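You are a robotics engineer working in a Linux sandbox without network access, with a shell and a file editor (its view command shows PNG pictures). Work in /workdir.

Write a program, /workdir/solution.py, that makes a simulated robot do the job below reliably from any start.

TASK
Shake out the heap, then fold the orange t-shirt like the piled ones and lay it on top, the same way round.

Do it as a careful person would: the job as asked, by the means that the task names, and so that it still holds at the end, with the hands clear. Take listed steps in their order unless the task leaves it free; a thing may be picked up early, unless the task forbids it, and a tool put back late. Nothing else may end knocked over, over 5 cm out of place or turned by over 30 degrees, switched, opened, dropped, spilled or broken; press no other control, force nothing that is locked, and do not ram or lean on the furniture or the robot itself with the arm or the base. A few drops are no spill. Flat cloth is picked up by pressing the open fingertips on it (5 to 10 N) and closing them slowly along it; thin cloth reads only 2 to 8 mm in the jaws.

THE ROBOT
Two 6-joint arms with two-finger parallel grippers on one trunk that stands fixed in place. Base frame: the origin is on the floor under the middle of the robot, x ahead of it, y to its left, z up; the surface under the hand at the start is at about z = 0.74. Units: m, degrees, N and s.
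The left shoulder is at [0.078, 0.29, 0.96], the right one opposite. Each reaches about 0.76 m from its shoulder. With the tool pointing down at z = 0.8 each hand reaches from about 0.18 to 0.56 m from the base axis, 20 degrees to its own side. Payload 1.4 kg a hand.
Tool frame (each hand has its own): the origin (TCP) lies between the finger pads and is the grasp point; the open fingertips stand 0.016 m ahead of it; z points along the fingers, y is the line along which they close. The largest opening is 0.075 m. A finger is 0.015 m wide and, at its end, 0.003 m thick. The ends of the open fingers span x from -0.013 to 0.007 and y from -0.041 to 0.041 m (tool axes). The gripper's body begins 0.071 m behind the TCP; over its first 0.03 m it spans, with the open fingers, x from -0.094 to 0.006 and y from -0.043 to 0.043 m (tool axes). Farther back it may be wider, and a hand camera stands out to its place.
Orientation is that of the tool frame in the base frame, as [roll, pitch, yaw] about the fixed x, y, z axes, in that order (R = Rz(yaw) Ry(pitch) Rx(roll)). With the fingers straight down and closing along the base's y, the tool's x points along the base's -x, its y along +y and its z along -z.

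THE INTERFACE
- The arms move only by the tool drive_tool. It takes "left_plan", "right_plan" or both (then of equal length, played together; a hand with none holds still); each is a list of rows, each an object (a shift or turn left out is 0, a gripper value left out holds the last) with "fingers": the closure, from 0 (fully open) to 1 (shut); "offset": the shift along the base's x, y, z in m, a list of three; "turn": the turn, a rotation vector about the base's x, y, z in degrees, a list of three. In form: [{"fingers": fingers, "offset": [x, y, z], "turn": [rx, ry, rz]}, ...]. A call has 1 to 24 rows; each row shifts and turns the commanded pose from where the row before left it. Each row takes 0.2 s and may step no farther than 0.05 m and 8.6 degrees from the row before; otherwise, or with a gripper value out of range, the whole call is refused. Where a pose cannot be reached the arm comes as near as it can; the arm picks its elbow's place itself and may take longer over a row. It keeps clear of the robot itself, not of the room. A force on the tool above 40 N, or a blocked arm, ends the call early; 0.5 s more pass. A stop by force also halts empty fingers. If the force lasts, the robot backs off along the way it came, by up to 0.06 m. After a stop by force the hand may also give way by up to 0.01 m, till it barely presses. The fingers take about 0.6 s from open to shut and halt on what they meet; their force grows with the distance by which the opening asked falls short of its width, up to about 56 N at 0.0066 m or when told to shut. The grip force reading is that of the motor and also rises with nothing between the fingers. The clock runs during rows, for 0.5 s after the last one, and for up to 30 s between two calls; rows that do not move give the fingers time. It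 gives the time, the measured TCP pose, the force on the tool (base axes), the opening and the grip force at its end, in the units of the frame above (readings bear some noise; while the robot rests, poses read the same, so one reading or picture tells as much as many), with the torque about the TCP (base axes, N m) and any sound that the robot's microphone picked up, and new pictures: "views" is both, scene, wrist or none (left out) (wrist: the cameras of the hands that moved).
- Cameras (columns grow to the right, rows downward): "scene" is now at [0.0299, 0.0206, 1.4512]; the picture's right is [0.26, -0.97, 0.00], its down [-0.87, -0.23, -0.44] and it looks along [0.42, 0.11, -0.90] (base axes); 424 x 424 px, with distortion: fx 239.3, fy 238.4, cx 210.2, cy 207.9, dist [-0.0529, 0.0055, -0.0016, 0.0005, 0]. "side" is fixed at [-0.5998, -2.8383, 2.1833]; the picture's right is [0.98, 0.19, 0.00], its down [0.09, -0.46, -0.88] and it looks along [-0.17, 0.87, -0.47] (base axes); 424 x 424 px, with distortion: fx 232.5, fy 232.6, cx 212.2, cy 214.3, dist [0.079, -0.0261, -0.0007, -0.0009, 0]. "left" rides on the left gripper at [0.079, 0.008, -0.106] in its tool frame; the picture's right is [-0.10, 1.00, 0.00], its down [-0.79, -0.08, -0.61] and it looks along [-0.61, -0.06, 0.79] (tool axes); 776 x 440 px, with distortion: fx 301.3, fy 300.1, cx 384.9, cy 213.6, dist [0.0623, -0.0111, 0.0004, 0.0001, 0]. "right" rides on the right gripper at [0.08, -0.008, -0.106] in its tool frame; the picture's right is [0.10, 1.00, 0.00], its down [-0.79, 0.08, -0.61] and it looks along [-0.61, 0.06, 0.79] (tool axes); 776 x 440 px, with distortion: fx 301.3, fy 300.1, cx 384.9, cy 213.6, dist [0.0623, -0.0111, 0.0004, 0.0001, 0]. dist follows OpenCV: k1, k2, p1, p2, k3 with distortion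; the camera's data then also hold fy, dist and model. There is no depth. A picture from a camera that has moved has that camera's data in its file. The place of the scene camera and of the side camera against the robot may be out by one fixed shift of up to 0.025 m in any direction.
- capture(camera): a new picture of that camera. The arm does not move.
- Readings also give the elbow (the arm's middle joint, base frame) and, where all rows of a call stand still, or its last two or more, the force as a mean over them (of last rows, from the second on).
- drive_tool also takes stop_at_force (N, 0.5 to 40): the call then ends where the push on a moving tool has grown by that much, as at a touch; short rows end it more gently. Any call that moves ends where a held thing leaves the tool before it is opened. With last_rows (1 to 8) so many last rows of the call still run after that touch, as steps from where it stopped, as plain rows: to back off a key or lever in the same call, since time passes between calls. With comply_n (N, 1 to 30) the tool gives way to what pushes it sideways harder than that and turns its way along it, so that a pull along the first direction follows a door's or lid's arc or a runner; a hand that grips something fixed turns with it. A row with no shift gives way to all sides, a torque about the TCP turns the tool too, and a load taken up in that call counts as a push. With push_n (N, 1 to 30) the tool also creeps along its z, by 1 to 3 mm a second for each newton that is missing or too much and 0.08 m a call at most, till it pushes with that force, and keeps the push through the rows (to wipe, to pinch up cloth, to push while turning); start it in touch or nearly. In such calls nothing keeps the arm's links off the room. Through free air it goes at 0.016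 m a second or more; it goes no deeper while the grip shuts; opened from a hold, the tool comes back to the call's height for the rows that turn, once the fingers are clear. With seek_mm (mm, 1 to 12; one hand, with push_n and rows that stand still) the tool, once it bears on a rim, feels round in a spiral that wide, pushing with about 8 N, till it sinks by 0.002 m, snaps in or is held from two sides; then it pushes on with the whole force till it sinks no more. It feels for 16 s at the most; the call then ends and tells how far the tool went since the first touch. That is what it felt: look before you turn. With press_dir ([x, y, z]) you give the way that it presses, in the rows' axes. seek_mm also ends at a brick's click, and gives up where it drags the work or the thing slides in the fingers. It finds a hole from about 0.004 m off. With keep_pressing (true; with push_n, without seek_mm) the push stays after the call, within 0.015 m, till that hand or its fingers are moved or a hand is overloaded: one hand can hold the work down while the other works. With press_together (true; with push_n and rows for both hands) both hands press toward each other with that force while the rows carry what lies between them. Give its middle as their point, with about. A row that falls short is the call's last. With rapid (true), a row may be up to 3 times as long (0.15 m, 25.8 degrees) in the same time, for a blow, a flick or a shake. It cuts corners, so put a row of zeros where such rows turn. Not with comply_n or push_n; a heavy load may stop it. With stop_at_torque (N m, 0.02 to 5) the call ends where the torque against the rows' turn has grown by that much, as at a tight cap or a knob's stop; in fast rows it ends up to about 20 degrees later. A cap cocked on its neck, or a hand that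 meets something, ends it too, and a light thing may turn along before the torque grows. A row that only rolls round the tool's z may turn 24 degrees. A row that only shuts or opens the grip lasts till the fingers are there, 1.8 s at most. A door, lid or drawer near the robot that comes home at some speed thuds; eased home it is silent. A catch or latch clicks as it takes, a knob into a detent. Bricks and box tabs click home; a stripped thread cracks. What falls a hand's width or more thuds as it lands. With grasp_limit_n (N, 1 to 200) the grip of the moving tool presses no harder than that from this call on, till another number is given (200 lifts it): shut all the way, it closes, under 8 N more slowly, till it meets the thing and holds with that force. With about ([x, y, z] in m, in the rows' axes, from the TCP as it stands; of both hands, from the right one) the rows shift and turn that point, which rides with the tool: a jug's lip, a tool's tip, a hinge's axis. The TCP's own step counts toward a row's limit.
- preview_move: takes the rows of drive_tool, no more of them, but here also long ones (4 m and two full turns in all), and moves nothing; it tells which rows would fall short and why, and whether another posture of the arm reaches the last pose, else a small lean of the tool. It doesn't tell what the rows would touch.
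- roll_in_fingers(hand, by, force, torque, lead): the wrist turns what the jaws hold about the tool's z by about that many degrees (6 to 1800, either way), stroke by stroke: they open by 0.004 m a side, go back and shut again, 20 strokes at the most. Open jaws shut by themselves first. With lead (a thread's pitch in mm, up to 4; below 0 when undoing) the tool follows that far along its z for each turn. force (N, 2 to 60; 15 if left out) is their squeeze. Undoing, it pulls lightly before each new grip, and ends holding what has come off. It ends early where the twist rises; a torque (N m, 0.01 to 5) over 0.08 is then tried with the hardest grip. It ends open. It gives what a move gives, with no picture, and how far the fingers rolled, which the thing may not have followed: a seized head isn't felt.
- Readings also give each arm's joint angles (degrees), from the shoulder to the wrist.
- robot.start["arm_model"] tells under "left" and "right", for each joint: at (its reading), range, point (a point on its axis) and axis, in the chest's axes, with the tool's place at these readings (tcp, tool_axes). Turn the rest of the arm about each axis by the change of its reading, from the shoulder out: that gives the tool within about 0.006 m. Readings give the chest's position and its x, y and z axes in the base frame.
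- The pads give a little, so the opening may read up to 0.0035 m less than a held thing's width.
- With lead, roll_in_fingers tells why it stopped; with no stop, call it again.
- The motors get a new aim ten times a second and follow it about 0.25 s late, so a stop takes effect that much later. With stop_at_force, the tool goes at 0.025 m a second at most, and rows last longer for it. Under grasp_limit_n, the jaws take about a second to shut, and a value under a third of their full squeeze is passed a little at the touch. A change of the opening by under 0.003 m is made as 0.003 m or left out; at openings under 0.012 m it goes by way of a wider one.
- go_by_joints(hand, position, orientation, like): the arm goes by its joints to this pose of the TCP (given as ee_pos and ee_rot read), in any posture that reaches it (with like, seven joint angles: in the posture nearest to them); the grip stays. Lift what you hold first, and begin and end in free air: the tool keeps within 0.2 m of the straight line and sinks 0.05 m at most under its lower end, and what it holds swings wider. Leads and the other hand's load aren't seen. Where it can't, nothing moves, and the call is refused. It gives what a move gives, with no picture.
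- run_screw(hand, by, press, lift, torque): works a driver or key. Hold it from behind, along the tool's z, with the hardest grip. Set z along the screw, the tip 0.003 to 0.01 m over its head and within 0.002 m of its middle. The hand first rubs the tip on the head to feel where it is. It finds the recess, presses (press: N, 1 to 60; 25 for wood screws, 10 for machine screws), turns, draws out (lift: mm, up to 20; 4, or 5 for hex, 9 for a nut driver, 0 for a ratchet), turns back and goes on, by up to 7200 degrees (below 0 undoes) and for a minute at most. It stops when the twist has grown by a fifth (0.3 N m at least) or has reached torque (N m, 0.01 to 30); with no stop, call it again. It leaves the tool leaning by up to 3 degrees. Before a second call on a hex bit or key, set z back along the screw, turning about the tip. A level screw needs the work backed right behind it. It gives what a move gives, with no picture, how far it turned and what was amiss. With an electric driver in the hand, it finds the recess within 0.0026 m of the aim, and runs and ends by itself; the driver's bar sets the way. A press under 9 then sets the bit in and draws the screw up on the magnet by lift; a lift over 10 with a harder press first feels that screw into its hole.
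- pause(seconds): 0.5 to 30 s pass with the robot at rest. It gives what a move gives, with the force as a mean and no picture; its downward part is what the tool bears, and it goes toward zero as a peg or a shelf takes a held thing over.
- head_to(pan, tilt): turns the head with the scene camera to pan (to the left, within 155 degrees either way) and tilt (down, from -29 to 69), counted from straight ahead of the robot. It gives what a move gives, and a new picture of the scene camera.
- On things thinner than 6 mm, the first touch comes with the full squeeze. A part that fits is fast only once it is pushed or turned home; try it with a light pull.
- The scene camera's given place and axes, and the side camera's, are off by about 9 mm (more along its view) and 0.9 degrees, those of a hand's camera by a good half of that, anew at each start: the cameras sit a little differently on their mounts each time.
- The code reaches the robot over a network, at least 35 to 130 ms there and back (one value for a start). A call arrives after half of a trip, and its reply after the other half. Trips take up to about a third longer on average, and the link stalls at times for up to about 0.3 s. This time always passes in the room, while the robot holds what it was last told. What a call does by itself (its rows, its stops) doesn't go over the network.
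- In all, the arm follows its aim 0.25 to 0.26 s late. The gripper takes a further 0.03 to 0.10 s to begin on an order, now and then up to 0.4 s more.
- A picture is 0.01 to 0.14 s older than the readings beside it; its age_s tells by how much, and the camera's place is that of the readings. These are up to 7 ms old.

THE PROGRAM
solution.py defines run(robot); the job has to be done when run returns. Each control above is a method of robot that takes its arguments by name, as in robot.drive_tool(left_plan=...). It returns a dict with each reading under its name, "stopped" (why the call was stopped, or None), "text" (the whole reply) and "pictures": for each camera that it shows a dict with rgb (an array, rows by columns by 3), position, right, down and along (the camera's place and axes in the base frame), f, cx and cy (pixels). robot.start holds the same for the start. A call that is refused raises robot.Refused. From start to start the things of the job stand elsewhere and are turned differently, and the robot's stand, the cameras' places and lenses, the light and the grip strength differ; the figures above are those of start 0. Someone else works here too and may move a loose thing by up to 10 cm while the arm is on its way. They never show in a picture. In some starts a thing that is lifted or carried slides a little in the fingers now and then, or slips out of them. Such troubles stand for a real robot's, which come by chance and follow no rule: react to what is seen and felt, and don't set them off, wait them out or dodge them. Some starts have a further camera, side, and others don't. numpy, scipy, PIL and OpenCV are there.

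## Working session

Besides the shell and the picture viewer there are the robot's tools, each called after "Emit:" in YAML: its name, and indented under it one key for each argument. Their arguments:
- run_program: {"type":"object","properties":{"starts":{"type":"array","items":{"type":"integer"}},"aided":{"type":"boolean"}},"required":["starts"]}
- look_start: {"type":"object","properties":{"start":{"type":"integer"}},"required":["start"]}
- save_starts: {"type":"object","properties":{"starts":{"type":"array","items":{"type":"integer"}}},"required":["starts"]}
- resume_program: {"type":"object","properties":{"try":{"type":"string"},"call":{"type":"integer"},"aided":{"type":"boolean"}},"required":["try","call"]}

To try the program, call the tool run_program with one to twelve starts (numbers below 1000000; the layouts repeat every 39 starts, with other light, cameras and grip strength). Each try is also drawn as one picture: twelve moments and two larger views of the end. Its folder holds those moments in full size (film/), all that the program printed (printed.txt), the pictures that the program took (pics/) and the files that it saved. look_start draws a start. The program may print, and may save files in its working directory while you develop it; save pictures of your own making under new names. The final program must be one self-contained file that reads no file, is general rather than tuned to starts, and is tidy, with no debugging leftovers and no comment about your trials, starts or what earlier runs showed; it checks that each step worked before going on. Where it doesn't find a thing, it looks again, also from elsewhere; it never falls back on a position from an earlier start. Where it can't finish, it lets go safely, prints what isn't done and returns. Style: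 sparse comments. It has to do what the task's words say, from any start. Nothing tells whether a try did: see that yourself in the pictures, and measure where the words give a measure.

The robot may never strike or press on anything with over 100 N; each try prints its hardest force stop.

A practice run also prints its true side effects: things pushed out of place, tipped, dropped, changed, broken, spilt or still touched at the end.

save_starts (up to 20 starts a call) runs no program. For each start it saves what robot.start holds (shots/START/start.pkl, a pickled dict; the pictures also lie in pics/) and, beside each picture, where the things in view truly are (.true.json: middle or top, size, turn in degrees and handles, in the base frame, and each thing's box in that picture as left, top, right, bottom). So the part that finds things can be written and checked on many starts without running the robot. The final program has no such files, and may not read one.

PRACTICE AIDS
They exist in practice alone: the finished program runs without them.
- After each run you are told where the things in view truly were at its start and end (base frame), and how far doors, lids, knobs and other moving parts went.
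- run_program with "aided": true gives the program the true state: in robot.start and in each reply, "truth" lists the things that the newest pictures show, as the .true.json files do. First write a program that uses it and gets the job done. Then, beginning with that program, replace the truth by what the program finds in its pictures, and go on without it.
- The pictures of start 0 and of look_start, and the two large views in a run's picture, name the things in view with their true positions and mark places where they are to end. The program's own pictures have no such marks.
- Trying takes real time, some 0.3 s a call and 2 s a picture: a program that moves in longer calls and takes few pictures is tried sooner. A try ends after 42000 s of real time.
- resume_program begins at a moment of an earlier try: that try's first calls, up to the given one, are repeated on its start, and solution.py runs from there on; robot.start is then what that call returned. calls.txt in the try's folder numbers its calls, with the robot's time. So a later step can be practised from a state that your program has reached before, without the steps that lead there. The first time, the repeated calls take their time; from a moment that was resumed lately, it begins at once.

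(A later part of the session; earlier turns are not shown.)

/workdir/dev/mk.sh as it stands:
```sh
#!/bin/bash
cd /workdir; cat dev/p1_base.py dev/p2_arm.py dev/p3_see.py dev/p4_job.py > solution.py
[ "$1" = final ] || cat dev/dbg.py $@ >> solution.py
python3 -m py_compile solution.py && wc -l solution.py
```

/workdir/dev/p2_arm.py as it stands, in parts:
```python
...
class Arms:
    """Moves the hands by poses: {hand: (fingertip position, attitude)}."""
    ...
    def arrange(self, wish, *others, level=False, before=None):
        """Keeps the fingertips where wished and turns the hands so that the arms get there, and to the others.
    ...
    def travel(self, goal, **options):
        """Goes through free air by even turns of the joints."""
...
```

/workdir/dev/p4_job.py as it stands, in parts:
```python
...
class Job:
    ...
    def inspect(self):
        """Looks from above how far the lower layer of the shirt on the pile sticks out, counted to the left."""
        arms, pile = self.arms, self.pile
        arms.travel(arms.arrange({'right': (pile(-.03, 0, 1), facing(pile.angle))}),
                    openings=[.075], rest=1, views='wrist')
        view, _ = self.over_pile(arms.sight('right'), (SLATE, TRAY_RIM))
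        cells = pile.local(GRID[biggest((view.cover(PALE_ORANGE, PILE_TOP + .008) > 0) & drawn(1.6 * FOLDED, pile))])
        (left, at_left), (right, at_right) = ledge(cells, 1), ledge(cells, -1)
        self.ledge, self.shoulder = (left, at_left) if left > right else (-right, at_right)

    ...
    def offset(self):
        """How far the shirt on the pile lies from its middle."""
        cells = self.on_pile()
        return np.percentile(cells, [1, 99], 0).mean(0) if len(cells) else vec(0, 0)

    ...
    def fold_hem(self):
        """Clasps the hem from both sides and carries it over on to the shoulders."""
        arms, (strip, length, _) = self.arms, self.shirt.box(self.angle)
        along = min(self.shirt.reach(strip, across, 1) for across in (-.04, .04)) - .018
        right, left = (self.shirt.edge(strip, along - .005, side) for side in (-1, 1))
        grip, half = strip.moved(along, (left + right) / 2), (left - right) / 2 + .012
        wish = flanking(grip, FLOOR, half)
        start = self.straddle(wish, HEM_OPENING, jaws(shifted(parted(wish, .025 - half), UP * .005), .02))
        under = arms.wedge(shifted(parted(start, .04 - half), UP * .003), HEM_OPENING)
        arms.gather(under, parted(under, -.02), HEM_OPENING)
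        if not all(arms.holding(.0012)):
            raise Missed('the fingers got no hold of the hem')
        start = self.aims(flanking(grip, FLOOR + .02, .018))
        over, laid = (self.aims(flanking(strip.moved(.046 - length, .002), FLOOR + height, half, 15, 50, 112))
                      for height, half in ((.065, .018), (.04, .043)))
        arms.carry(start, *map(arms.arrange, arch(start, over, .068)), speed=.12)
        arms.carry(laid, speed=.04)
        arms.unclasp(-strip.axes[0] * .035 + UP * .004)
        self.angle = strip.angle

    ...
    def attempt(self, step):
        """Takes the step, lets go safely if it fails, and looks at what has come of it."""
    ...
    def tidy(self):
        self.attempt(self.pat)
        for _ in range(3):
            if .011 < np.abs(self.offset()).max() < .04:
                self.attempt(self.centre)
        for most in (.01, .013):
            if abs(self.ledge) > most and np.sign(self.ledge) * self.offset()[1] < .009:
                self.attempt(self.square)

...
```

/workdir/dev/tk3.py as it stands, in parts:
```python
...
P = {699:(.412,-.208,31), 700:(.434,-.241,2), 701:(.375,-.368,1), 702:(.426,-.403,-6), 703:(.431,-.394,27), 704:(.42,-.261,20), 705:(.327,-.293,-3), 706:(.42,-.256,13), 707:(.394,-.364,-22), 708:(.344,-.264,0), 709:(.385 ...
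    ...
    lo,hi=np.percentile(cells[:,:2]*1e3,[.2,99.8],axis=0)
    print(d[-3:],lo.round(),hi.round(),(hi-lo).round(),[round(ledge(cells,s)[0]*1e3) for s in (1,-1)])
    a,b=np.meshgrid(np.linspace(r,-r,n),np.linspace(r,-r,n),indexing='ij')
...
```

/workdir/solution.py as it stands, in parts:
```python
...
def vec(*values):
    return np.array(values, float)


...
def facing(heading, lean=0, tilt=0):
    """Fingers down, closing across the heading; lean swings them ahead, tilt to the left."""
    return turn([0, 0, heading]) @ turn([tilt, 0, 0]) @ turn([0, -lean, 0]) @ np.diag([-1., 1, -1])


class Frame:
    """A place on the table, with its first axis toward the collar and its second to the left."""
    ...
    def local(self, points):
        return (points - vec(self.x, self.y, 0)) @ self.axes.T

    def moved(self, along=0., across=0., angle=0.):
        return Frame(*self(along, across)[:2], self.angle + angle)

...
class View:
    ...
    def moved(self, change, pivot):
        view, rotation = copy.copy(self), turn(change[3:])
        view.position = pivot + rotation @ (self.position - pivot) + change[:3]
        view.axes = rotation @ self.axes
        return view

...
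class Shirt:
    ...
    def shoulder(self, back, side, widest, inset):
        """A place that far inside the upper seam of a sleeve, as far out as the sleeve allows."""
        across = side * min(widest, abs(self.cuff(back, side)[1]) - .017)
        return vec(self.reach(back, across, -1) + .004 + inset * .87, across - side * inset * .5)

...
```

```bash
cd /workdir && cat > dev/fm.py <<'EOF'
import glob,os,re,numpy as np
from PIL import Image
import cv2
out={'over':[],'laid':[]}
for d in sorted(glob.glob('/workdir/runs/*_start*')):
    if int(os.path.basename(d)[:3])<58 or not os.path.exists(d+'/calls.txt'): continue
    C=[l.split() for l in open(d+'/calls.txt') if l[0].isdigit()]
    try: t=np.array([float(c[1]) for c in C])
    except: continue
    dt=np.diff(t,prepend=0)
    for i in range(8,len(C)):
        if C[i][3]=='capture' and 4<dt[i-6]<7 and 1.3<dt[i-5]<2.1 and .9<dt[i-4]<1.6 and 1.2<dt[i-3]<1.9 and 1.4<dt[i-2]<2.8:
            for name,k in (('over',i-6),('laid',i-5)):
                for f in glob.glob(d+'/film/*.png'):
                    s=int(re.search(r'_(\d+)s',os.path.basename(f)).group(1))
                    if abs(s-t[k])<=.5: out[name].append(f)
for k,v in out.items(): print(k,len(v),[x[14:] for x in v])
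import json; json.dump(out,open('/tmp/fm.json','w'))
T=[]
for k in out:
  for f in out[k][-8:]:
    im=np.array(Image.open(f).convert('RGB'))[120:270,180:330]; im=cv2.resize(im,(380,380),interpolation=cv2.INTER_CUBIC)
    cv2.putText(im,k+f[14:26],(4,20),0,.6,(255,255,0),2); T.append(im)
while len(T)%4: T.append(T[0]*0)
Image.fromarray(np.vstack([np.hstack(T[i:i+4]) for i in range(0,len(T),4)])).save('/workdir/m.png')
EOF
python3 dev/fm.py
```

```text
over 14 ['062_start277/film/08_194s.png', '062_start286/film/08_184s.png', '063_start303/film/08_226s.png', '063_start304/film/07_192s.png', '063_start315/film/07_205s.png', '065_start431/film/08_158s.png', '065_start436/film/09_248s.png', '065_start438/film/05_122s.png', '069_start467/film/08_169s.png', '070_start497/film/09_250s.png', '075_start542/film/07_193s.png', '076_start665/film/08_169s.png', '093_start681/film/08_201s.png', '093_start682/film/08_206s.png']
laid 13 ['062_start281/film/08_174s.png', '062_start284/film/08_177s.png', '062_start290/film/08_189s.png', '062_start296/film/08_206s.png', '063_start248/film/08_176s.png', '063_start312/film/07_162s.png', '064_start36/film/09_196s.png', '064_start406/film/09_189s.png', '076_start667/film/09_201s.png', '093_start683/film/08_210s.png', '093_start684/film/08_212s.png', '094_start696/film/09_206s.png', '118_start716/film/08_198s.png']
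```

View /workdir/m.png

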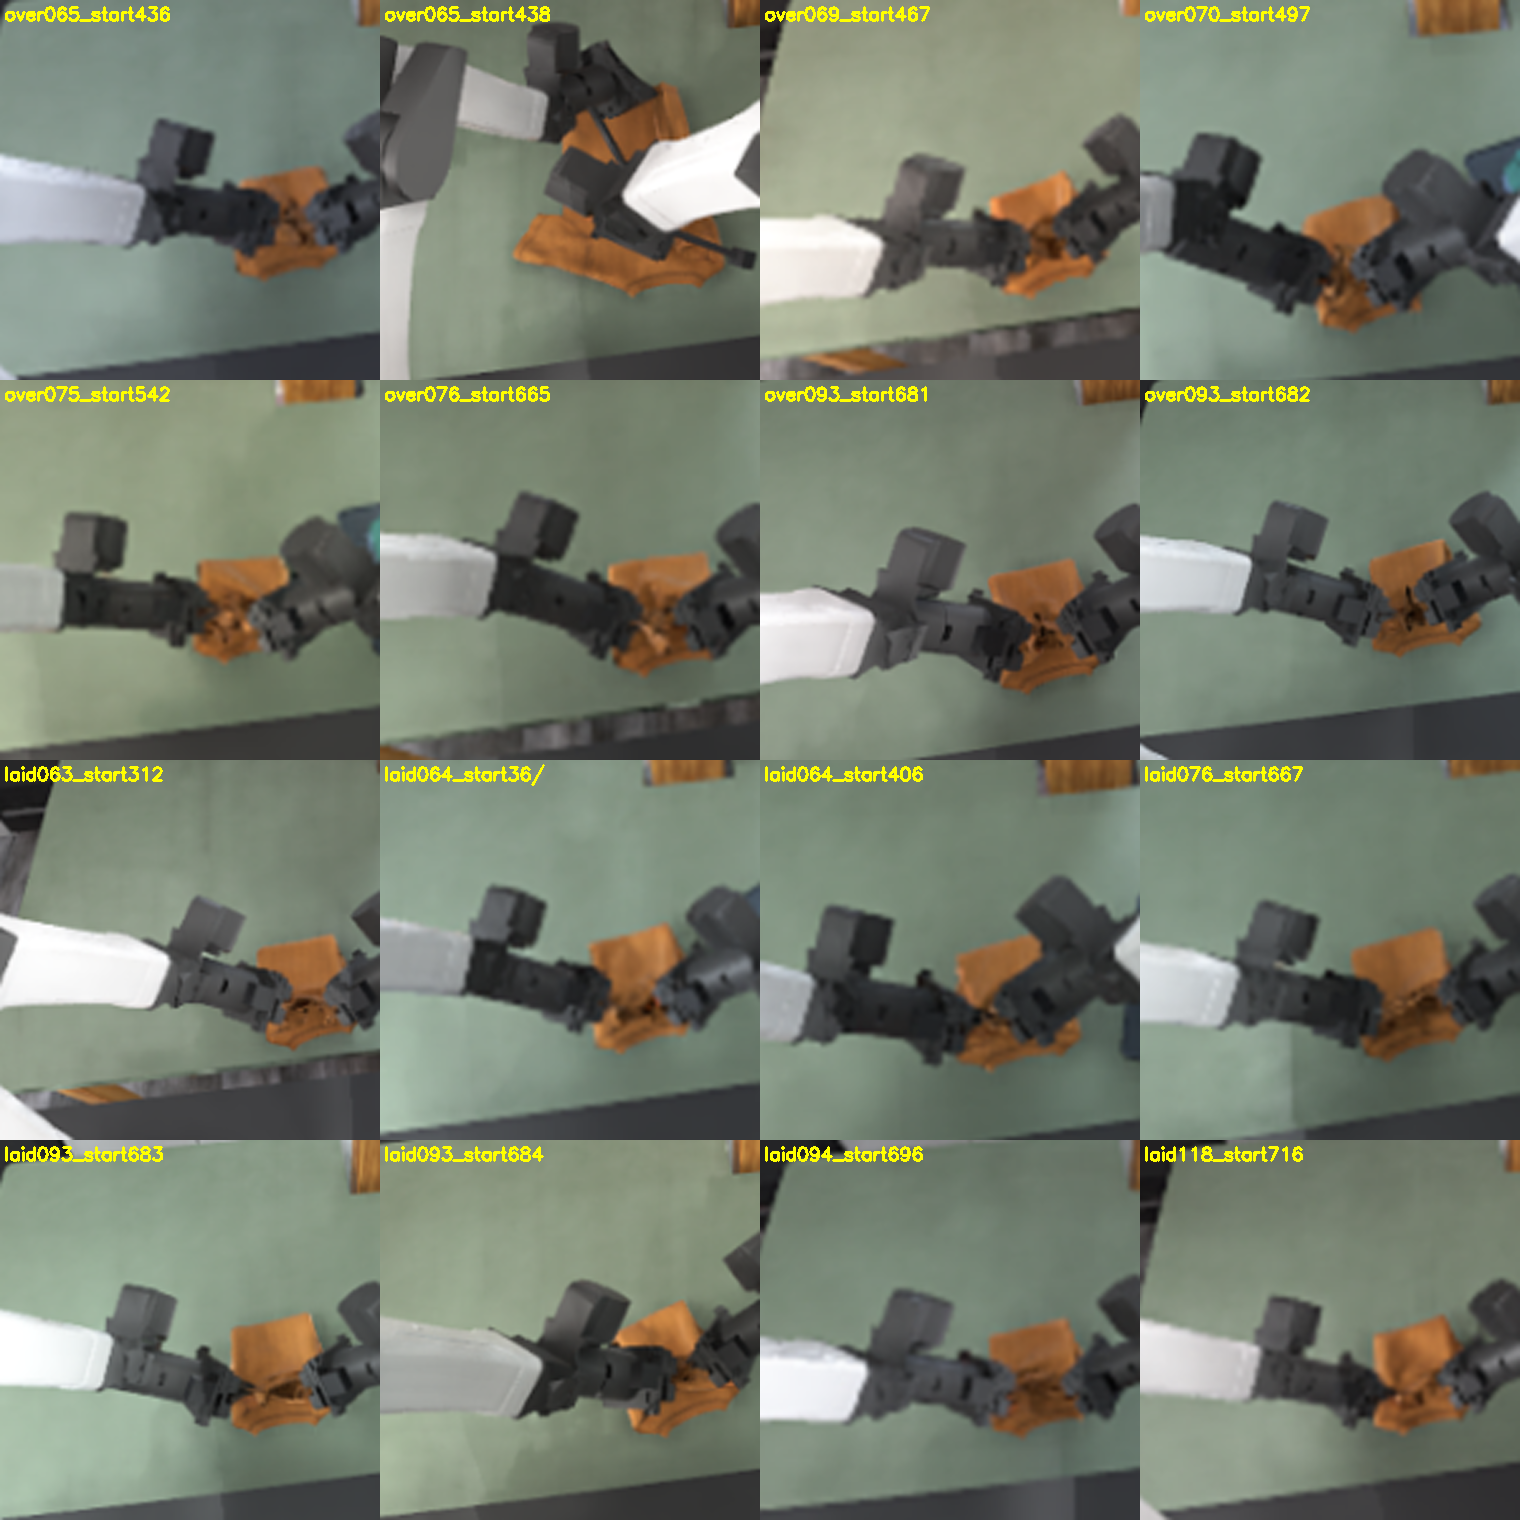

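```bash
cd /workdir && sed -e "s/\[-1:\]:/[1:]:/" -e "s/\[round(ledge(cells,s)\[0\]\*1e3) for s in (1,-1)\])$/[round(ledge(cells,s)[0]*1e3) for s in (1,-1)],[(ledge(cells,s)[1]*1e3).round() for s in (1,-1)],f[-13:])/" dev/tk3.py > dev/tk4.py; for d in runs/11[78]_start*; do n=0; for f in $d/pics/*_right.png; do [ -e ${f/_right/_left} ] || n=$((n+1)); done; echo -n "${d: -3}:$n "; done; echo; python3 dev/tk4.py runs/117_start{701,704} runs/118_start{711,714,716,720}
```

```text
699:2 700:1 701:1 702:1 703:1 704:1 705:1 706:1 707:1 708:1 709:1 710:1 711:1 712:1 713:1 714:3 715:1 716:3 717:1 718:2 719:2 720:3 721:1 722:2 
701 [-80. -77.] [94. 93.] [174. 171.] [0, 2] [array([58., 89.]), array([ 67., -77.])] 129_right.png
704 [-64. -90.] [96. 85.] [161. 175.] [8, 0] [array([70., 72.]), array([ 64., -91.])] 134_right.png
711 [-84. -95.] [90. 74.] [174. 169.] [0, 20] [array([62., 76.]), array([ 63., -85.])] 144_right.png
714 [-74. -92.] [89. 74.] [163. 167.] [0, 12] [array([63., 70.]), array([ 56., -86.])] 144_right.png
714 [-65. -91.] [91. 81.] [156. 171.] [2, 18] [array([66., 76.]), array([ 58., -75.])] 152_right.png
714 [-68. -97.] [94. 73.] [162. 170.] [2, 11] [array([69., 63.]), array([ 63., -91.])] 160_right.png
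716 [-91. -92.] [90. 82.] [182. 173.] [21, 0] [array([61., 64.]), array([ 61., -94.])] 151_right.png
716 [-90. -82.] [92. 88.] [182. 170.] [15, 0] [array([59., 78.]), array([ 67., -82.])] 159_right.png
716 [-89. -69.] [97. 95.] [186. 164.] [8, 0] [array([58., 92.]), array([ 72., -67.])] 167_right.png
720 [-68. -69.] [90. 90.] [158. 160.] [5, 1] [array([57., 85.]), array([ 63., -65.])] 142_right.png
720 [-59. -81.] [92. 87.] [151. 168.] [11, 1] [array([61., 75.]), array([ 67., -74.])] 150_right.png
720 [-59. -76.] [90. 89.] [148. 164.] [3, 1] [array([59., 83.]), array([ 63., -69.])] 158_right.png
```

View /workdir/m2.png

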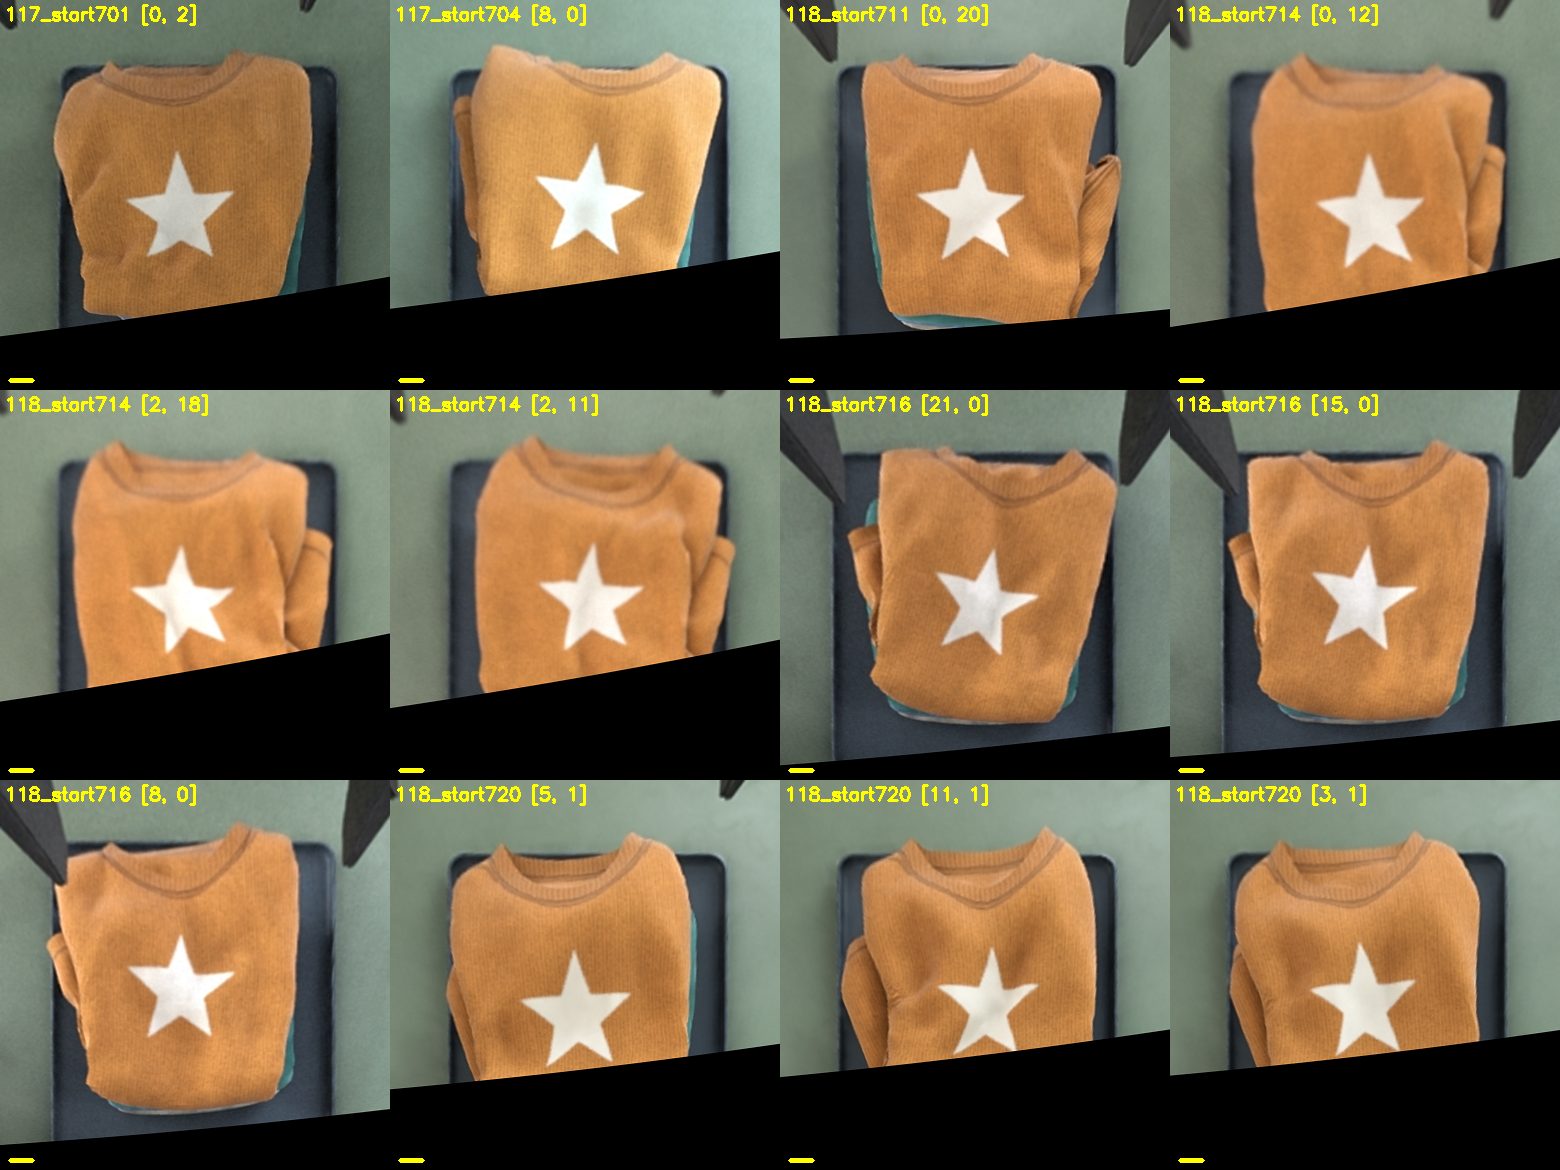

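```bash
cd /workdir && python3 - <<'EOF'
s=open('dev/p4_job.py').read()
def rep(a,b):
    global s
    assert s.count(a)==1,a
    s=s.replace(a,b)
rep("""        arms.travel(arms.arrange({'right': (pile(-.03, 0, 1), facing(pile.angle))}),
                    openings=[.075], rest=1, views='wrist')
""","""        _, attitude = arms.arrange({'right': (pile(-.03, 0, 1), facing(pile.angle))})['right']
        # A hand that has to lean points at the same spot, so that its fingers hide no shoulder.
        arms.travel(arms.arrange({'right': (pile(-.028, 0, .78) - .22 * attitude[:, 2], attitude)}),
                    openings=[.075], rest=1, views='wrist')
""")
rep("((.065, .018), (.04, .043)))","((.065, .018), (.04, .036)))")
rep("strip.moved(.046 - length, .002)","strip.moved(.046 - length, .003)")
rep("""            if .011 < np.abs(self.offset()).max() < .04:
                self.attempt(self.centre)
""","""            ahead, aside = self.offset()
            # A stroke takes only the upper layer along, and bares more of a lower one that shows.
            allowed = .011 + np.clip(self.ledge * np.sign(aside), 0, .007)
            if (abs(ahead) > .011 or abs(aside) > allowed) and max(abs(ahead), abs(aside)) < .04:
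                self.attempt(self.centre)
""")
rep("np.sign(self.ledge) * self.offset()[1] < .009:","abs(self.shoulder[1]) < .088:")
open('dev/p4_job.py','w').write(s)
EOF
bash dev/mk.sh final; grep -n "^def attitudes" -A32 dev/p2_arm.py; cat > dev/ins.py <<'EOF'
exec(open('/workdir/solution.py').read())
exec([l for l in open('/workdir/dev/tk3.py') if l.startswith('P =')][0])
P.update({686: (.300, -.250, 10), 690: (.390, -.317, 1), 693: (.285, -.333, 3), 695: (.355, -.397, 9), 698: (.402, -.178, 7),1:(.3,-.4,28),2:(.28,-.3,28),3:(.28,-.4,-25),4:(.5,-.42,28),5:(.5,-.17,-25),6:(.28,-.17,-25)})
A=Arms.__new__(Arms)
for k,p in P.items():
    pile=A.pile=Frame(*p); o=[]
    first=A.arrange({'right': (pile(-.03, 0, 1), facing(pile.angle))})['right']
    second=A.arrange({'right': (pile(-.028, 0, .78) - .22 * first[1][:, 2], first[1])})['right']
    for tip,att in (first,second):
        cam=tip+att@vec(.08,-.008,-.122); e=[tip+att@vec(.004,s*.04,0) for s in (1,-1)]
        hit=[pile.local(cam+(x-cam)*(.812-cam[2])/(x-cam)[2])[:2] for x in e]
        top=att@(vec(-.61,.06,.79)-.71*vec(-.79,.08,-.61)); near=pile.local(cam+top*(.812-cam[2])/top[2])[0]
        o.append('%s near %4.0f'%((np.ravel(hit)*1e3).round().astype(int),near*1e3))
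    print(k,*o,sep=' | ')
EOF
python3 dev/ins.py
```

```text
1413 solution.py
92:def attitudes(hand, tips, wish, pile, level, before):
93-    """The least costly attitudes near the wished one at all tips: costs, attitudes and balls at each tip."""
94-    leeway = LEEWAY[LEEWAY[:, 1] == 0] if level else LEEWAY
95-    options = wish @ turn(np.outer(leeway[:, 0], [0, -1, 0])) @ turn(np.outer(leeway[:, 1], [1, 0, 0]))
96-    cost, margin = leeway ** 2 @ vec(1, 1, 4 if level else 2), 7 if level else 4
97-    if before:
98-        options = options @ turn(np.outer(leeway[:, 2], [0, 0, 2]))
99-        rolls = Posture(hand, tips[0], options).joints[:, 5] - Posture(hand, *before[hand]).joints[5]
100-        cost += 1e3 * np.maximum(np.abs(rolls) - 80, 0) + .2 * (turn_between(before[hand][1], options) ** 2).sum(1)
101-    else:
102-        options = turn(np.outer(leeway[:, 2], UP)) @ options
103-    arms = [Posture(hand, tip, options) for tip in tips]
104-    for arm in arms:
105-        room = arm.balls[:, BULKY, 2] - TABLE
106-        if pile is not None:
107-            room = np.minimum(room, outside(pile.local(arm.balls[:, BULKY]), (-.09, -.085, 0), (.09, .085, PILE_TOP)))
108-        room = np.minimum((room - RADII[BULKY]).min(1) - .01, arm.clearance - .02)
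109-        if level:  # the fingertips must meet the table before the gripper's body does
110-            cost += 3e6 * np.maximum(TABLE + .003 - arm.heel, 0)
111-        elbow = np.minimum(arm.joints[:, 2] - JOINT_LOW[2], JOINT_HIGH[2] - arm.joints[:, 2])
112-        cost += (1e6 * np.maximum(-room, 0) + 1e3 * np.maximum(margin - arm.slack, 0) + 3e3 * np.maximum(-arm.slack, 0)
113-                 + (60 if before else 1e3) * np.maximum(margin + 15 - elbow, 0))
114-    best = np.argsort(cost)[:200]
115-    return cost[best], options[best], [arm.balls[best] for arm in arms]
116-
117-
118-def shifted(poses, offset):
119-    return {hand: (tip + (offset[hand] if isinstance(offset, dict) else offset), attitude)
120-            for hand, (tip, attitude) in poses.items()}
121-
122-
123-def parted(poses, distance):
124-    """The poses with each hand that much farther from the other one."""
699 | [134 124 134 -96] near  -66 | [ 95 123  95 -95] near -103
700 | [134 124 134 -96] near  -66 | [ 95 123  95 -95] near -103
701 | [134 124 134 -96] near  -66 | [ 95 123  95 -95] near -103
702 | [134 124 134 -96] near  -66 | [ 95 123  95 -95] near -103
703 | [  97   82  119 -130] near  -81 | [ 77 116  99 -94] near  -99
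704 | [134 124 134 -96] near  -66 | [ 95 123  95 -95] near -103
705 | [134 124 134 -96] near  -66 | [ 95 123  95 -95] near -103
706 | [134 124 134 -96] near  -66 | [ 95 123  95 -95] near -103
707 | [134 124 134 -96] near  -66 | [ 95 123  95 -95] near -103
708 | [134 124 134 -96] near  -66 | [ 95 123  95 -95] near -103
709 | [134 124 134 -96] near  -66 | [ 95 123  95 -95] near -103
710 | [134 124 134 -96] near  -66 | [ 95 123  95 -95] near -103
711 | [134 124 134 -96] near  -66 | [ 95 123  95 -95] near -103
712 | [134 124 134 -96] near  -66 | [ 95 123  95 -95] near -103
713 | [ 166  131  166 -101] near  -50 | [103 128 103 -98] near -107
714 | [134 124 134 -96] near  -66 | [ 95 123  95 -95] near -103
715 | [134 124 134 -96] near  -66 | [ 95 123  95 -95] near -103
716 | [  74   80   94 -125] near  -97 | [ 74 114  94 -89] near  -96
717 | [134 124 134 -96] near  -66 | [ 95 123  95 -95] near -103
718 | [134 124 134 -96] near  -66 | [ 95 123  95 -95] near -103
719 | [  74   80   94 -125] near  -97 | [ 96 117 120 -93] near  -79
720 | [134 124 134 -96] near  -66 | [ 95 123  95 -95] near -103
721 | [134 124 134 -96] near  -66 | [ 95 123  95 -95] near -103
722 | [134 124 134 -96] near  -66 | [ 95 123  95 -95] near -103
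686 | [134 124 134 -96] near  -66 | [ 95 123  95 -95] near -103
690 | [134 124 134 -96] near  -66 | [ 95 123  95 -95] near -103
693 | [134 124 134 -96] near  -66 | [ 126  130  126 -100] near  -87
695 | [134 124 134 -96] near  -66 | [ 95 123  95 -95] near -103
698 | [134 124 134 -96] near  -66 | [ 95 123  95 -95] near -103
1 | [  74   80   94 -125] near  -97 | [ 74 114  94 -89] near  -96
2 | [134 124 134 -96] near  -66 | [ 126  130  126 -100] near  -87
3 | [134 124 134 -96] near  -66 | [ 95 123  95 -95] near -103
4 | [ 153   89  182 -146] near  -50 | [  89  120  116 -106] near -107
5 | [186 183 156 -62] near  -50 | [120 141  92 -95] near -107
6 | [ 97 154  76 -58] near  -98 | [ 97 118  76 -92] near  -96
```

```bash
cd /workdir && sed -i 's/pile(-.028, 0, .78) - .22/pile(.005, -.008, .78) - .22/' dev/p4_job.py dev/ins.py && bash dev/mk.sh final && python3 dev/ins.py | cut -d'|' -f1,3 | sort -t'|' -k2 | uniq -c -f1; diff solution.py dev/final_117.py; head -30 dev/dry4.py
```

```text
1413 solution.py
      1 703 | [ 110  108  132 -102] near  -66
      1 4 | [ 122  112  149 -114] near  -74
     27 2 | [ 128  115  128 -103] near  -70
      2 716 | [ 129  109  153 -101] near  -46
      1 6 | [ 130  110  109 -100] near  -63
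      1 713 | [ 136  120  136 -106] near  -74
      1 5 | [ 153  133  125 -103] near  -74
      1 1 | [107 106 127 -97] near  -63
1007,1009c1007
<         _, attitude = arms.arrange({'right': (pile(-.03, 0, 1), facing(pile.angle))})['right']
<         # A hand that has to lean points at the same spot, so that its fingers hide no shoulder.
<         arms.travel(arms.arrange({'right': (pile(.005, -.008, .78) - .22 * attitude[:, 2], attitude)}),
---
>         arms.travel(arms.arrange({'right': (pile(-.03, 0, 1), facing(pile.angle))}),
1264,1265c1262,1263
<         over, laid = (self.aims(flanking(strip.moved(.046 - length, .003), FLOOR + height, half, 15, 50, 112))
<                       for height, half in ((.065, .018), (.04, .036)))
---
>         over, laid = (self.aims(flanking(strip.moved(.046 - length, .002), FLOOR + height, half, 15, 50, 112))
>                       for height, half in ((.065, .018), (.04, .043)))
1363,1366c1361
<             ahead, aside = self.offset()
<             # A stroke takes only the upper layer along, and bares more of a lower one that shows.
<             allowed = .011 + np.clip(self.ledge * np.sign(aside), 0, .007)
<             if (abs(ahead) > .011 or abs(aside) > allowed) and max(abs(ahead), abs(aside)) < .04:
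---
>             if .011 < np.abs(self.offset()).max() < .04:
1369c1364
<             if abs(self.ledge) > most and abs(self.shoulder[1]) < .088:
---
>             if abs(self.ledge) > most and np.sign(self.ledge) * self.offset()[1] < .009:
# sweep of the side folds over shirt places
src=open('/workdir/dev/dry.py').read().split("if __name__")[0]; exec(src)
from multiprocessing import Pool
import itertools
def one(q,verbose=False):
    side,x,y,ang,droop=q
    r=Fake(17); j=Job(r); S,j.pile=tf(r.truth); r.pile=j.pile; a=j.arms; a.pile=j.pile; j.bare_view=lambda:0
    j.pile=a.pile=Frame(.35,min(y-.28,-.2) if side>0 else y-.38,0)
    a.park(); f=Frame(x,y,ang); c=SHIRT*(-1,.96); c[:,0]=np.minimum(c[:,0],.19)-droop*np.maximum(np.abs(c[:,1])-.1,0)*(c[:,0]<0)
    sh=Shirt.__new__(Shirt); sh.mask=drawn(c,f); sh.rise=0; sh.changed=lambda v:0; j.shirt=sh; j.overhang=lambda *a:dict(left=0,right=0)
    r.stats={}; worst={}
    def note(tag,k,v,lim): worst[k]=min(worst.get(k,1e9),round(float(v)))
    r.note=note
    if verbose:
        c0=a.carry
        def carry(*w,**k):
            for p in w: t,R=p['right']; A=Posture('right',t,R); print(t.round(3),Rot.from_matrix(R).as_euler('xyz',degrees=True).round(),A.joints.round(),'clear %.3f'%A.clearance)
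            print([round(Posture('right',*s['right']).clearance*1e3) for s in a.route(w,.1)]); c0(*w,**k)
        a.carry=carry
    j.fold_side(f,side,0 if side>0 else .07)
    return q,worst
if __name__=='__main__':
    print(one((1,.355,.07,0,0),True))
    Q=list(itertools.product([1],(.35,.365,.38,.395,.41),(.04,.07,.11),(-8,0,10),(0,)))+list(itertools.product([-1],(.36,.38,.40),(.1,.15),(-5,10),(0,)))
    with Pool(4) as p: R=p.map(one,Q)
    for q,w in R:
        if w['trunkr']<8 or w['gap']<20 or min(w['slackr'],w['slackl'])<-1: print(q,{k:w[k] for k in('trunkr','gap','slackr','slackl')})
    print(len(R))
```

Emit:
run_program:
  starts: [723,724,725,726,727,728,729,730,731,732,733,734]

```text
start 723: the program ran to its end; ended at 282 s after 116 calls; force stops 0; side effects: none; picture: runs/119_start723/film.png
truly, at the start (base frame, m): orange baby t-shirt middle [0.433, 0.066, 0.742], its own corners (two of the hem, then the upper outer ends) [[0.226, 0.157, 0.742], [0.286, -0.106, 0.744], [0.565, -0.118, 0.743], [0.473, 0.289, 0.743]], the middle of its top edge [0.59, 0.102, 0.742], 100% lying open; folded teal t-shirt middle [0.357, -0.358, 0.794], turned -100.0 degrees; folded blue t-shirt middle [0.36, -0.365, 0.774], turned -100.0 degrees; folded cream t-shirt middle [0.356, -0.368, 0.754], turned -101.0 degrees; clothes tray middle [0.358, -0.358, 0.746], turned -100.0 degrees
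truly, at the end (base frame, m): orange baby t-shirt middle [0.364, -0.349, 0.82], its own corners (two of the hem, then the upper outer ends) [[0.453, -0.326, 0.805], [0.414, -0.38, 0.811], [0.386, -0.341, 0.822], [0.384, -0.326, 0.818]], the middle of its top edge [0.441, -0.364, 0.806], 27% lying open; folded teal t-shirt middle [0.356, -0.358, 0.794], turned -100.0 degrees; folded blue t-shirt middle [0.359, -0.364, 0.774], turned -100.0 degrees; folded cream t-shirt middle [0.356, -0.368, 0.754], turned -101.0 degrees; clothes tray middle [0.358, -0.358, 0.746], turned -100.0 degrees

start 724: the program ran to its end; ended at 305 s after 126 calls; force stops 0; side effects: none; picture: runs/119_start724/film.png
truly, at the start (base frame, m): orange baby t-shirt middle [0.397, 0.174, 0.742], its own corners (two of the hem, then the upper outer ends) [[0.238, 0.336, 0.742], [0.196, 0.07, 0.744], [0.45, -0.046, 0.743], [0.516, 0.367, 0.743]], the middle of its top edge [0.555, 0.149, 0.742], 100% lying open; folded teal t-shirt middle [0.386, -0.226, 0.794], turned -79.0 degrees; folded blue t-shirt middle [0.39, -0.219, 0.774], turned -78.0 degrees; folded cream t-shirt middle [0.388, -0.222, 0.754], turned -80.0 degrees; clothes tray middle [0.387, -0.225, 0.746], turned -79.0 degrees
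truly, at the end (base frame, m): orange baby t-shirt middle [0.388, -0.234, 0.817], its own corners (two of the hem, then the upper outer ends) [[0.433, -0.201, 0.807], [0.432, -0.258, 0.811], [0.439, -0.223, 0.805], [0.413, -0.172, 0.808]], the middle of its top edge [0.482, -0.217, 0.788], 30% lying open; folded teal t-shirt middle [0.387, -0.234, 0.794], turned -81.0 degrees

start 725: the program ran to its end; ended at 278 s after 113 calls; force stops 0; side effects: none; picture: runs/119_start725/film.png
truly, at the start (base frame, m): orange baby t-shirt middle [0.384, 0.219, 0.742], its own corners (two of the hem, then the upper outer ends) [[0.174, 0.303, 0.742], [0.243, 0.043, 0.744], [0.522, 0.039, 0.743], [0.416, 0.443, 0.743]], the middle of its top edge [0.54, 0.26, 0.742], 100% lying open; folded teal t-shirt middle [0.296, -0.242, 0.794], turned -81.0 degrees; folded blue t-shirt middle [0.3, -0.235, 0.774], turned -80.0 degrees; folded cream t-shirt middle [0.298, -0.239, 0.754], turned -81.0 degrees; clothes tray middle [0.297, -0.241, 0.746], turned -81.0 degrees
truly, at the end (base frame, m): orange baby t-shirt middle [0.288, -0.244, 0.818], its own corners (two of the hem, then the upper outer ends) [[0.36, -0.195, 0.813], [0.357, -0.247, 0.812], [0.312, -0.225, 0.823], [0.313, -0.245, 0.815]], the middle of its top edge [0.372, -0.237, 0.806], 28% lying open; folded teal t-shirt middle [0.296, -0.242, 0.794], turned -81.0 degrees; folded blue t-shirt middle [0.3, -0.235, 0.774], turned -80.0 degrees; folded cream t-shirt middle [0.298, -0.239, 0.754], turned -81.0 degrees; clothes tray middle [0.297, -0.241, 0.746], turned -81.0 degrees

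start 726: the program ran to its end; ended at 278 s after 115 calls; force stops 0; side effects: none; picture: runs/119_start726/film.png
truly, at the start (base frame, m): orange baby t-shirt middle [0.389, 0.066, 0.742], its own corners (two of the hem, then the upper outer ends) [[0.256, 0.249, 0.742], [0.175, -0.008, 0.744], [0.41, -0.16, 0.743], [0.536, 0.239, 0.743]], the middle of its top edge [0.543, 0.018, 0.742], 100% lying open; folded teal t-shirt middle [0.335, -0.4, 0.794], turned -80.0 degrees; folded blue t-shirt middle [0.339, -0.393, 0.774], turned -79.0 degrees; folded cream t-shirt middle [0.337, -0.396, 0.754], turned -81.0 degrees; clothes tray middle [0.336, -0.399, 0.746], turned -80.0 degrees
truly, at the end (base frame, m): orange baby t-shirt middle [0.328, -0.393, 0.818], its own corners (two of the hem, then the upper outer ends) [[0.383, -0.348, 0.812], [0.385, -0.432, 0.821], [0.347, -0.39, 0.82], [0.336, -0.375, 0.809]], the middle of its top edge [0.422, -0.382, 0.804], 29% lying open; folded teal t-shirt middle [0.335, -0.4, 0.794], turned -80.0 degrees; folded blue t-shirt middle [0.339, -0.393, 0.774], turned -79.0 degrees; folded cream t-shirt middle [0.337, -0.396, 0.754], turned -81.0 degrees; clothes tray middle [0.336, -0.399, 0.746], turned -80.0 degrees

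start 727: the program ran to its end; ended at 280 s after 114 calls; force stops 0; side effects: none; picture: runs/119_start727/film.png
truly, at the start (base frame, m): orange baby t-shirt middle [0.438, 0.084, 0.742], its own corners (two of the hem, then the upper outer ends) [[0.223, 0.156, 0.742], [0.307, -0.1, 0.744], [0.587, -0.087, 0.743], [0.457, 0.31, 0.743]], the middle of its top edge [0.591, 0.134, 0.742], 100% lying open; folded teal t-shirt middle [0.314, -0.289, 0.794], turned -89.0 degrees; folded blue t-shirt middle [0.32, -0.287, 0.774], turned -88.0 degrees; folded cream t-shirt middle [0.316, -0.291, 0.754], turned -90.0 degrees; clothes tray middle [0.315, -0.288, 0.746], turned -89.0 degrees
truly, at the end (base frame, m): orange baby t-shirt middle [0.311, -0.292, 0.818], its own corners (two of the hem, then the upper outer ends) [[0.367, -0.255, 0.813], [0.366, -0.333, 0.813], [0.347, -0.272, 0.817], [0.32, -0.289, 0.818]], the middle of its top edge [0.408, -0.279, 0.8], 30% lying open; folded teal t-shirt middle [0.314, -0.289, 0.794], turned -89.0 degrees; folded blue t-shirt middle [0.319, -0.287, 0.774], turned -88.0 degrees; folded cream t-shirt middle [0.316, -0.291, 0.754], turned -90.0 degrees; clothes tray middle [0.315, -0.288, 0.746], turned -89.0 degrees

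start 728: the program ran to its end; ended at 283 s after 118 calls; force stops 0; side effects: none; picture: runs/119_start728/film.png
truly, at the start (base frame, m): orange baby t-shirt middle [0.41, 0.04, 0.742], its own corners (two of the hem, then the upper outer ends) [[0.198, 0.119, 0.742], [0.273, -0.14, 0.744], [0.553, -0.136, 0.743], [0.437, 0.265, 0.743]], the middle of its top edge [0.565, 0.085, 0.742], 100% lying open; folded teal t-shirt middle [0.365, -0.405, 0.794], turned -103.0 degrees; folded blue t-shirt middle [0.368, -0.413, 0.774], turned -102.0 degrees; folded cream t-shirt middle [0.364, -0.416, 0.754], turned -104.0 degrees; clothes tray middle [0.366, -0.405, 0.746], turned -103.0 degrees
truly, at the end (base frame, m): orange baby t-shirt middle [0.354, -0.411, 0.819], its own corners (two of the hem, then the upper outer ends) [[0.421, -0.411, 0.814], [0.409, -0.467, 0.807], [0.375, -0.398, 0.835], [0.37, -0.4, 0.813]], the middle of its top edge [0.437, -0.421, 0.806], 27% lying open; folded teal t-shirt middle [0.365, -0.405, 0.794], turned -103.0 degrees; folded blue t-shirt middle [0.368, -0.413, 0.774], turned -102.0 degrees; folded cream t-shirt middle [0.364, -0.416, 0.754], turned -104.0 degrees; clothes tray middle [0.366, -0.405, 0.746], turned -103.0 degrees

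start 729: the program ran to its end; ended at 300 s after 123 calls; force stops 0; side effects: none; picture: runs/119_start729/film.png
truly, at the start (base frame, m): orange baby t-shirt middle [0.425, 0.107, 0.742], its own corners (two of the hem, then the upper outer ends) [[0.207, 0.167, 0.742], [0.305, -0.084, 0.744], [0.583, -0.055, 0.743], [0.431, 0.334, 0.743]], the middle of its top edge [0.575, 0.166, 0.742], 100% lying open; folded teal t-shirt middle [0.39, -0.317, 0.794], turned -89.0 degrees; folded blue t-shirt middle [0.395, -0.315, 0.774], turned -88.0 degrees; folded cream t-shirt middle [0.391, -0.319, 0.754], turned -90.0 degrees; clothes tray middle [0.391, -0.316, 0.746], turned -89.0 degrees
truly, at the end (base frame, m): orange baby t-shirt middle [0.385, -0.316, 0.818], its own corners (two of the hem, then the upper outer ends) [[0.434, -0.286, 0.81], [0.44, -0.332, 0.812], [0.42, -0.299, 0.825], [0.399, -0.334, 0.815]], the middle of its top edge [0.478, -0.307, 0.805], 29% lying open; folded teal t-shirt middle [0.39, -0.317, 0.794], turned -89.0 degrees; folded blue t-shirt middle [0.395, -0.315, 0.774], turned -88.0 degrees; folded cream t-shirt middle [0.391, -0.319, 0.754], turned -90.0 degrees; clothes tray middle [0.391, -0.316, 0.746], turned -89.0 degrees

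start 730: the program ran to its end; ended at 274 s after 111 calls; force stops 0; side effects: none; picture: runs/119_start730/film.png
truly, at the start (base frame, m): orange baby t-shirt middle [0.502, 0.213, 0.742], its own corners (two of the hem, then the upper outer ends) [[0.347, 0.377, 0.742], [0.3, 0.112, 0.744], [0.552, -0.009, 0.743], [0.626, 0.403, 0.743]], the middle of its top edge [0.661, 0.184, 0.742], 100% lying open; folded teal t-shirt middle [0.42, -0.228, 0.794], turned -117.0 degrees; folded blue t-shirt middle [0.422, -0.233, 0.774], turned -117.0 degrees; folded cream t-shirt middle [0.418, -0.233, 0.754], turned -118.0 degrees; clothes tray middle [0.421, -0.228, 0.746], turned -117.0 degrees
truly, at the end (base frame, m): orange baby t-shirt middle [0.421, -0.233, 0.817], its own corners (two of the hem, then the upper outer ends) [[0.486, -0.216, 0.822], [0.444, -0.297, 0.807], [0.465, -0.238, 0.831], [0.435, -0.246, 0.809]], the middle of its top edge [0.505, -0.268, 0.793], 29% lying open; folded teal t-shirt middle [0.42, -0.228, 0.794], turned -117.0 degrees

start 731: the program ran to its end; ended at 334 s after 129 calls; force stops 0; side effects: none; picture: runs/119_start731/film.png
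truly, at the start (base frame, m): orange baby t-shirt middle [0.403, 0.232, 0.742], its own corners (two of the hem, then the upper outer ends) [[0.278, 0.42, 0.742], [0.187, 0.167, 0.744], [0.415, 0.005, 0.743], [0.557, 0.399, 0.743]], the middle of its top edge [0.555, 0.177, 0.742], 100% lying open; folded teal t-shirt middle [0.385, -0.164, 0.794], turned -76.0 degrees; folded blue t-shirt middle [0.389, -0.157, 0.774], turned -75.0 degrees; folded cream t-shirt middle [0.387, -0.16, 0.754], turned -76.0 degrees; clothes tray middle [0.386, -0.163, 0.746], turned -76.0 degrees
truly, at the end (base frame, m): orange baby t-shirt middle [0.376, -0.165, 0.817], its own corners (two of the hem, then the upper outer ends) [[0.398, -0.054, 0.795], [0.423, -0.178, 0.812], [0.401, -0.111, 0.815], [0.388, -0.17, 0.818]], the middle of its top edge [0.474, -0.136, 0.797], 31% lying open

start 732: the program ran to its end; ended at 286 s after 117 calls; force stops 0; side effects: none; picture: runs/119_start732/film.png
truly, at the start (base frame, m): orange baby t-shirt middle [0.396, 0.023, 0.742], its own corners (two of the hem, then the upper outer ends) [[0.25, 0.196, 0.742], [0.188, -0.066, 0.744], [0.434, -0.2, 0.743], [0.53, 0.206, 0.743]], the middle of its top edge [0.553, -0.014, 0.742], 100% lying open; folded teal t-shirt middle [0.285, -0.333, 0.794], turned -87.0 degrees; folded blue t-shirt middle [0.29, -0.33, 0.774], turned -86.0 degrees; folded cream t-shirt middle [0.287, -0.334, 0.754], turned -88.0 degrees; clothes tray middle [0.286, -0.333, 0.746], turned -87.0 degrees
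truly, at the end (base frame, m): orange baby t-shirt middle [0.283, -0.33, 0.82], its own corners (two of the hem, then the upper outer ends) [[0.33, -0.263, 0.813], [0.345, -0.355, 0.809], [0.298, -0.318, 0.826], [0.291, -0.322, 0.814]], the middle of its top edge [0.373, -0.326, 0.805], 28% lying open; folded teal t-shirt middle [0.285, -0.333, 0.794], turned -87.0 degrees; folded blue t-shirt middle [0.29, -0.33, 0.774], turned -86.0 degrees; folded cream t-shirt middle [0.287, -0.334, 0.754], turned -88.0 degrees; clothes tray middle [0.286, -0.333, 0.746], turned -87.0 degrees

start 733: the program ran to its end; ended at 321 s after 132 calls; force stops 0; side effects: none; picture: runs/119_start733/film.png
truly, at the start (base frame, m): orange baby t-shirt middle [0.448, 0.187, 0.742], its own corners (two of the hem, then the upper outer ends) [[0.231, 0.25, 0.742], [0.325, -0.002, 0.744], [0.603, 0.022, 0.743], [0.457, 0.414, 0.743]], the middle of its top edge [0.599, 0.244, 0.742], 100% lying open; folded teal t-shirt middle [0.344, -0.212, 0.794], turned -79.0 degrees; folded blue t-shirt middle [0.348, -0.205, 0.774], turned -78.0 degrees; folded cream t-shirt middle [0.346, -0.209, 0.754], turned -79.0 degrees; clothes tray middle [0.345, -0.211, 0.746], turned -79.0 degrees
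truly, at the end (base frame, m): orange baby t-shirt middle [0.34, -0.223, 0.816], its own corners (two of the hem, then the upper outer ends) [[0.397, -0.185, 0.81], [0.404, -0.285, 0.808], [0.388, -0.198, 0.819], [0.371, -0.241, 0.809]], the middle of its top edge [0.437, -0.209, 0.802], 30% lying open; folded teal t-shirt middle [0.344, -0.212, 0.794], turned -79.0 degrees; folded blue t-shirt middle [0.348, -0.205, 0.774], turned -78.0 degrees

start 734: the program ran to its end; ended at 286 s after 117 calls; force stops 0; side effects: none; picture: runs/119_start734/film.png
truly, at the start (base frame, m): orange baby t-shirt middle [0.428, 0.046, 0.742], its own corners (two of the hem, then the upper outer ends) [[0.211, 0.111, 0.742], [0.303, -0.142, 0.744], [0.582, -0.121, 0.743], [0.44, 0.273, 0.743]], the middle of its top edge [0.58, 0.101, 0.742], 100% lying open; folded teal t-shirt middle [0.352, -0.393, 0.794], turned -81.0 degrees; folded blue t-shirt middle [0.356, -0.386, 0.774], turned -80.0 degrees; folded cream t-shirt middle [0.354, -0.39, 0.754], turned -81.0 degrees; clothes tray middle [0.352, -0.392, 0.746], turned -81.0 degrees
truly, at the end (base frame, m): orange baby t-shirt middle [0.35, -0.398, 0.817], its own corners (two of the hem, then the upper outer ends) [[0.425, -0.346, 0.813], [0.402, -0.443, 0.81], [0.383, -0.374, 0.825], [0.38, -0.408, 0.809]], the middle of its top edge [0.445, -0.392, 0.797], 31% lying open; folded teal t-shirt middle [0.351, -0.393, 0.794], turned -81.0 degrees; folded blue t-shirt middle [0.356, -0.386, 0.774], turned -80.0 degrees; folded cream t-shirt middle [0.354, -0.39, 0.754], turned -81.0 degrees; clothes tray middle [0.352, -0.392, 0.746], turned -81.0 degrees
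```

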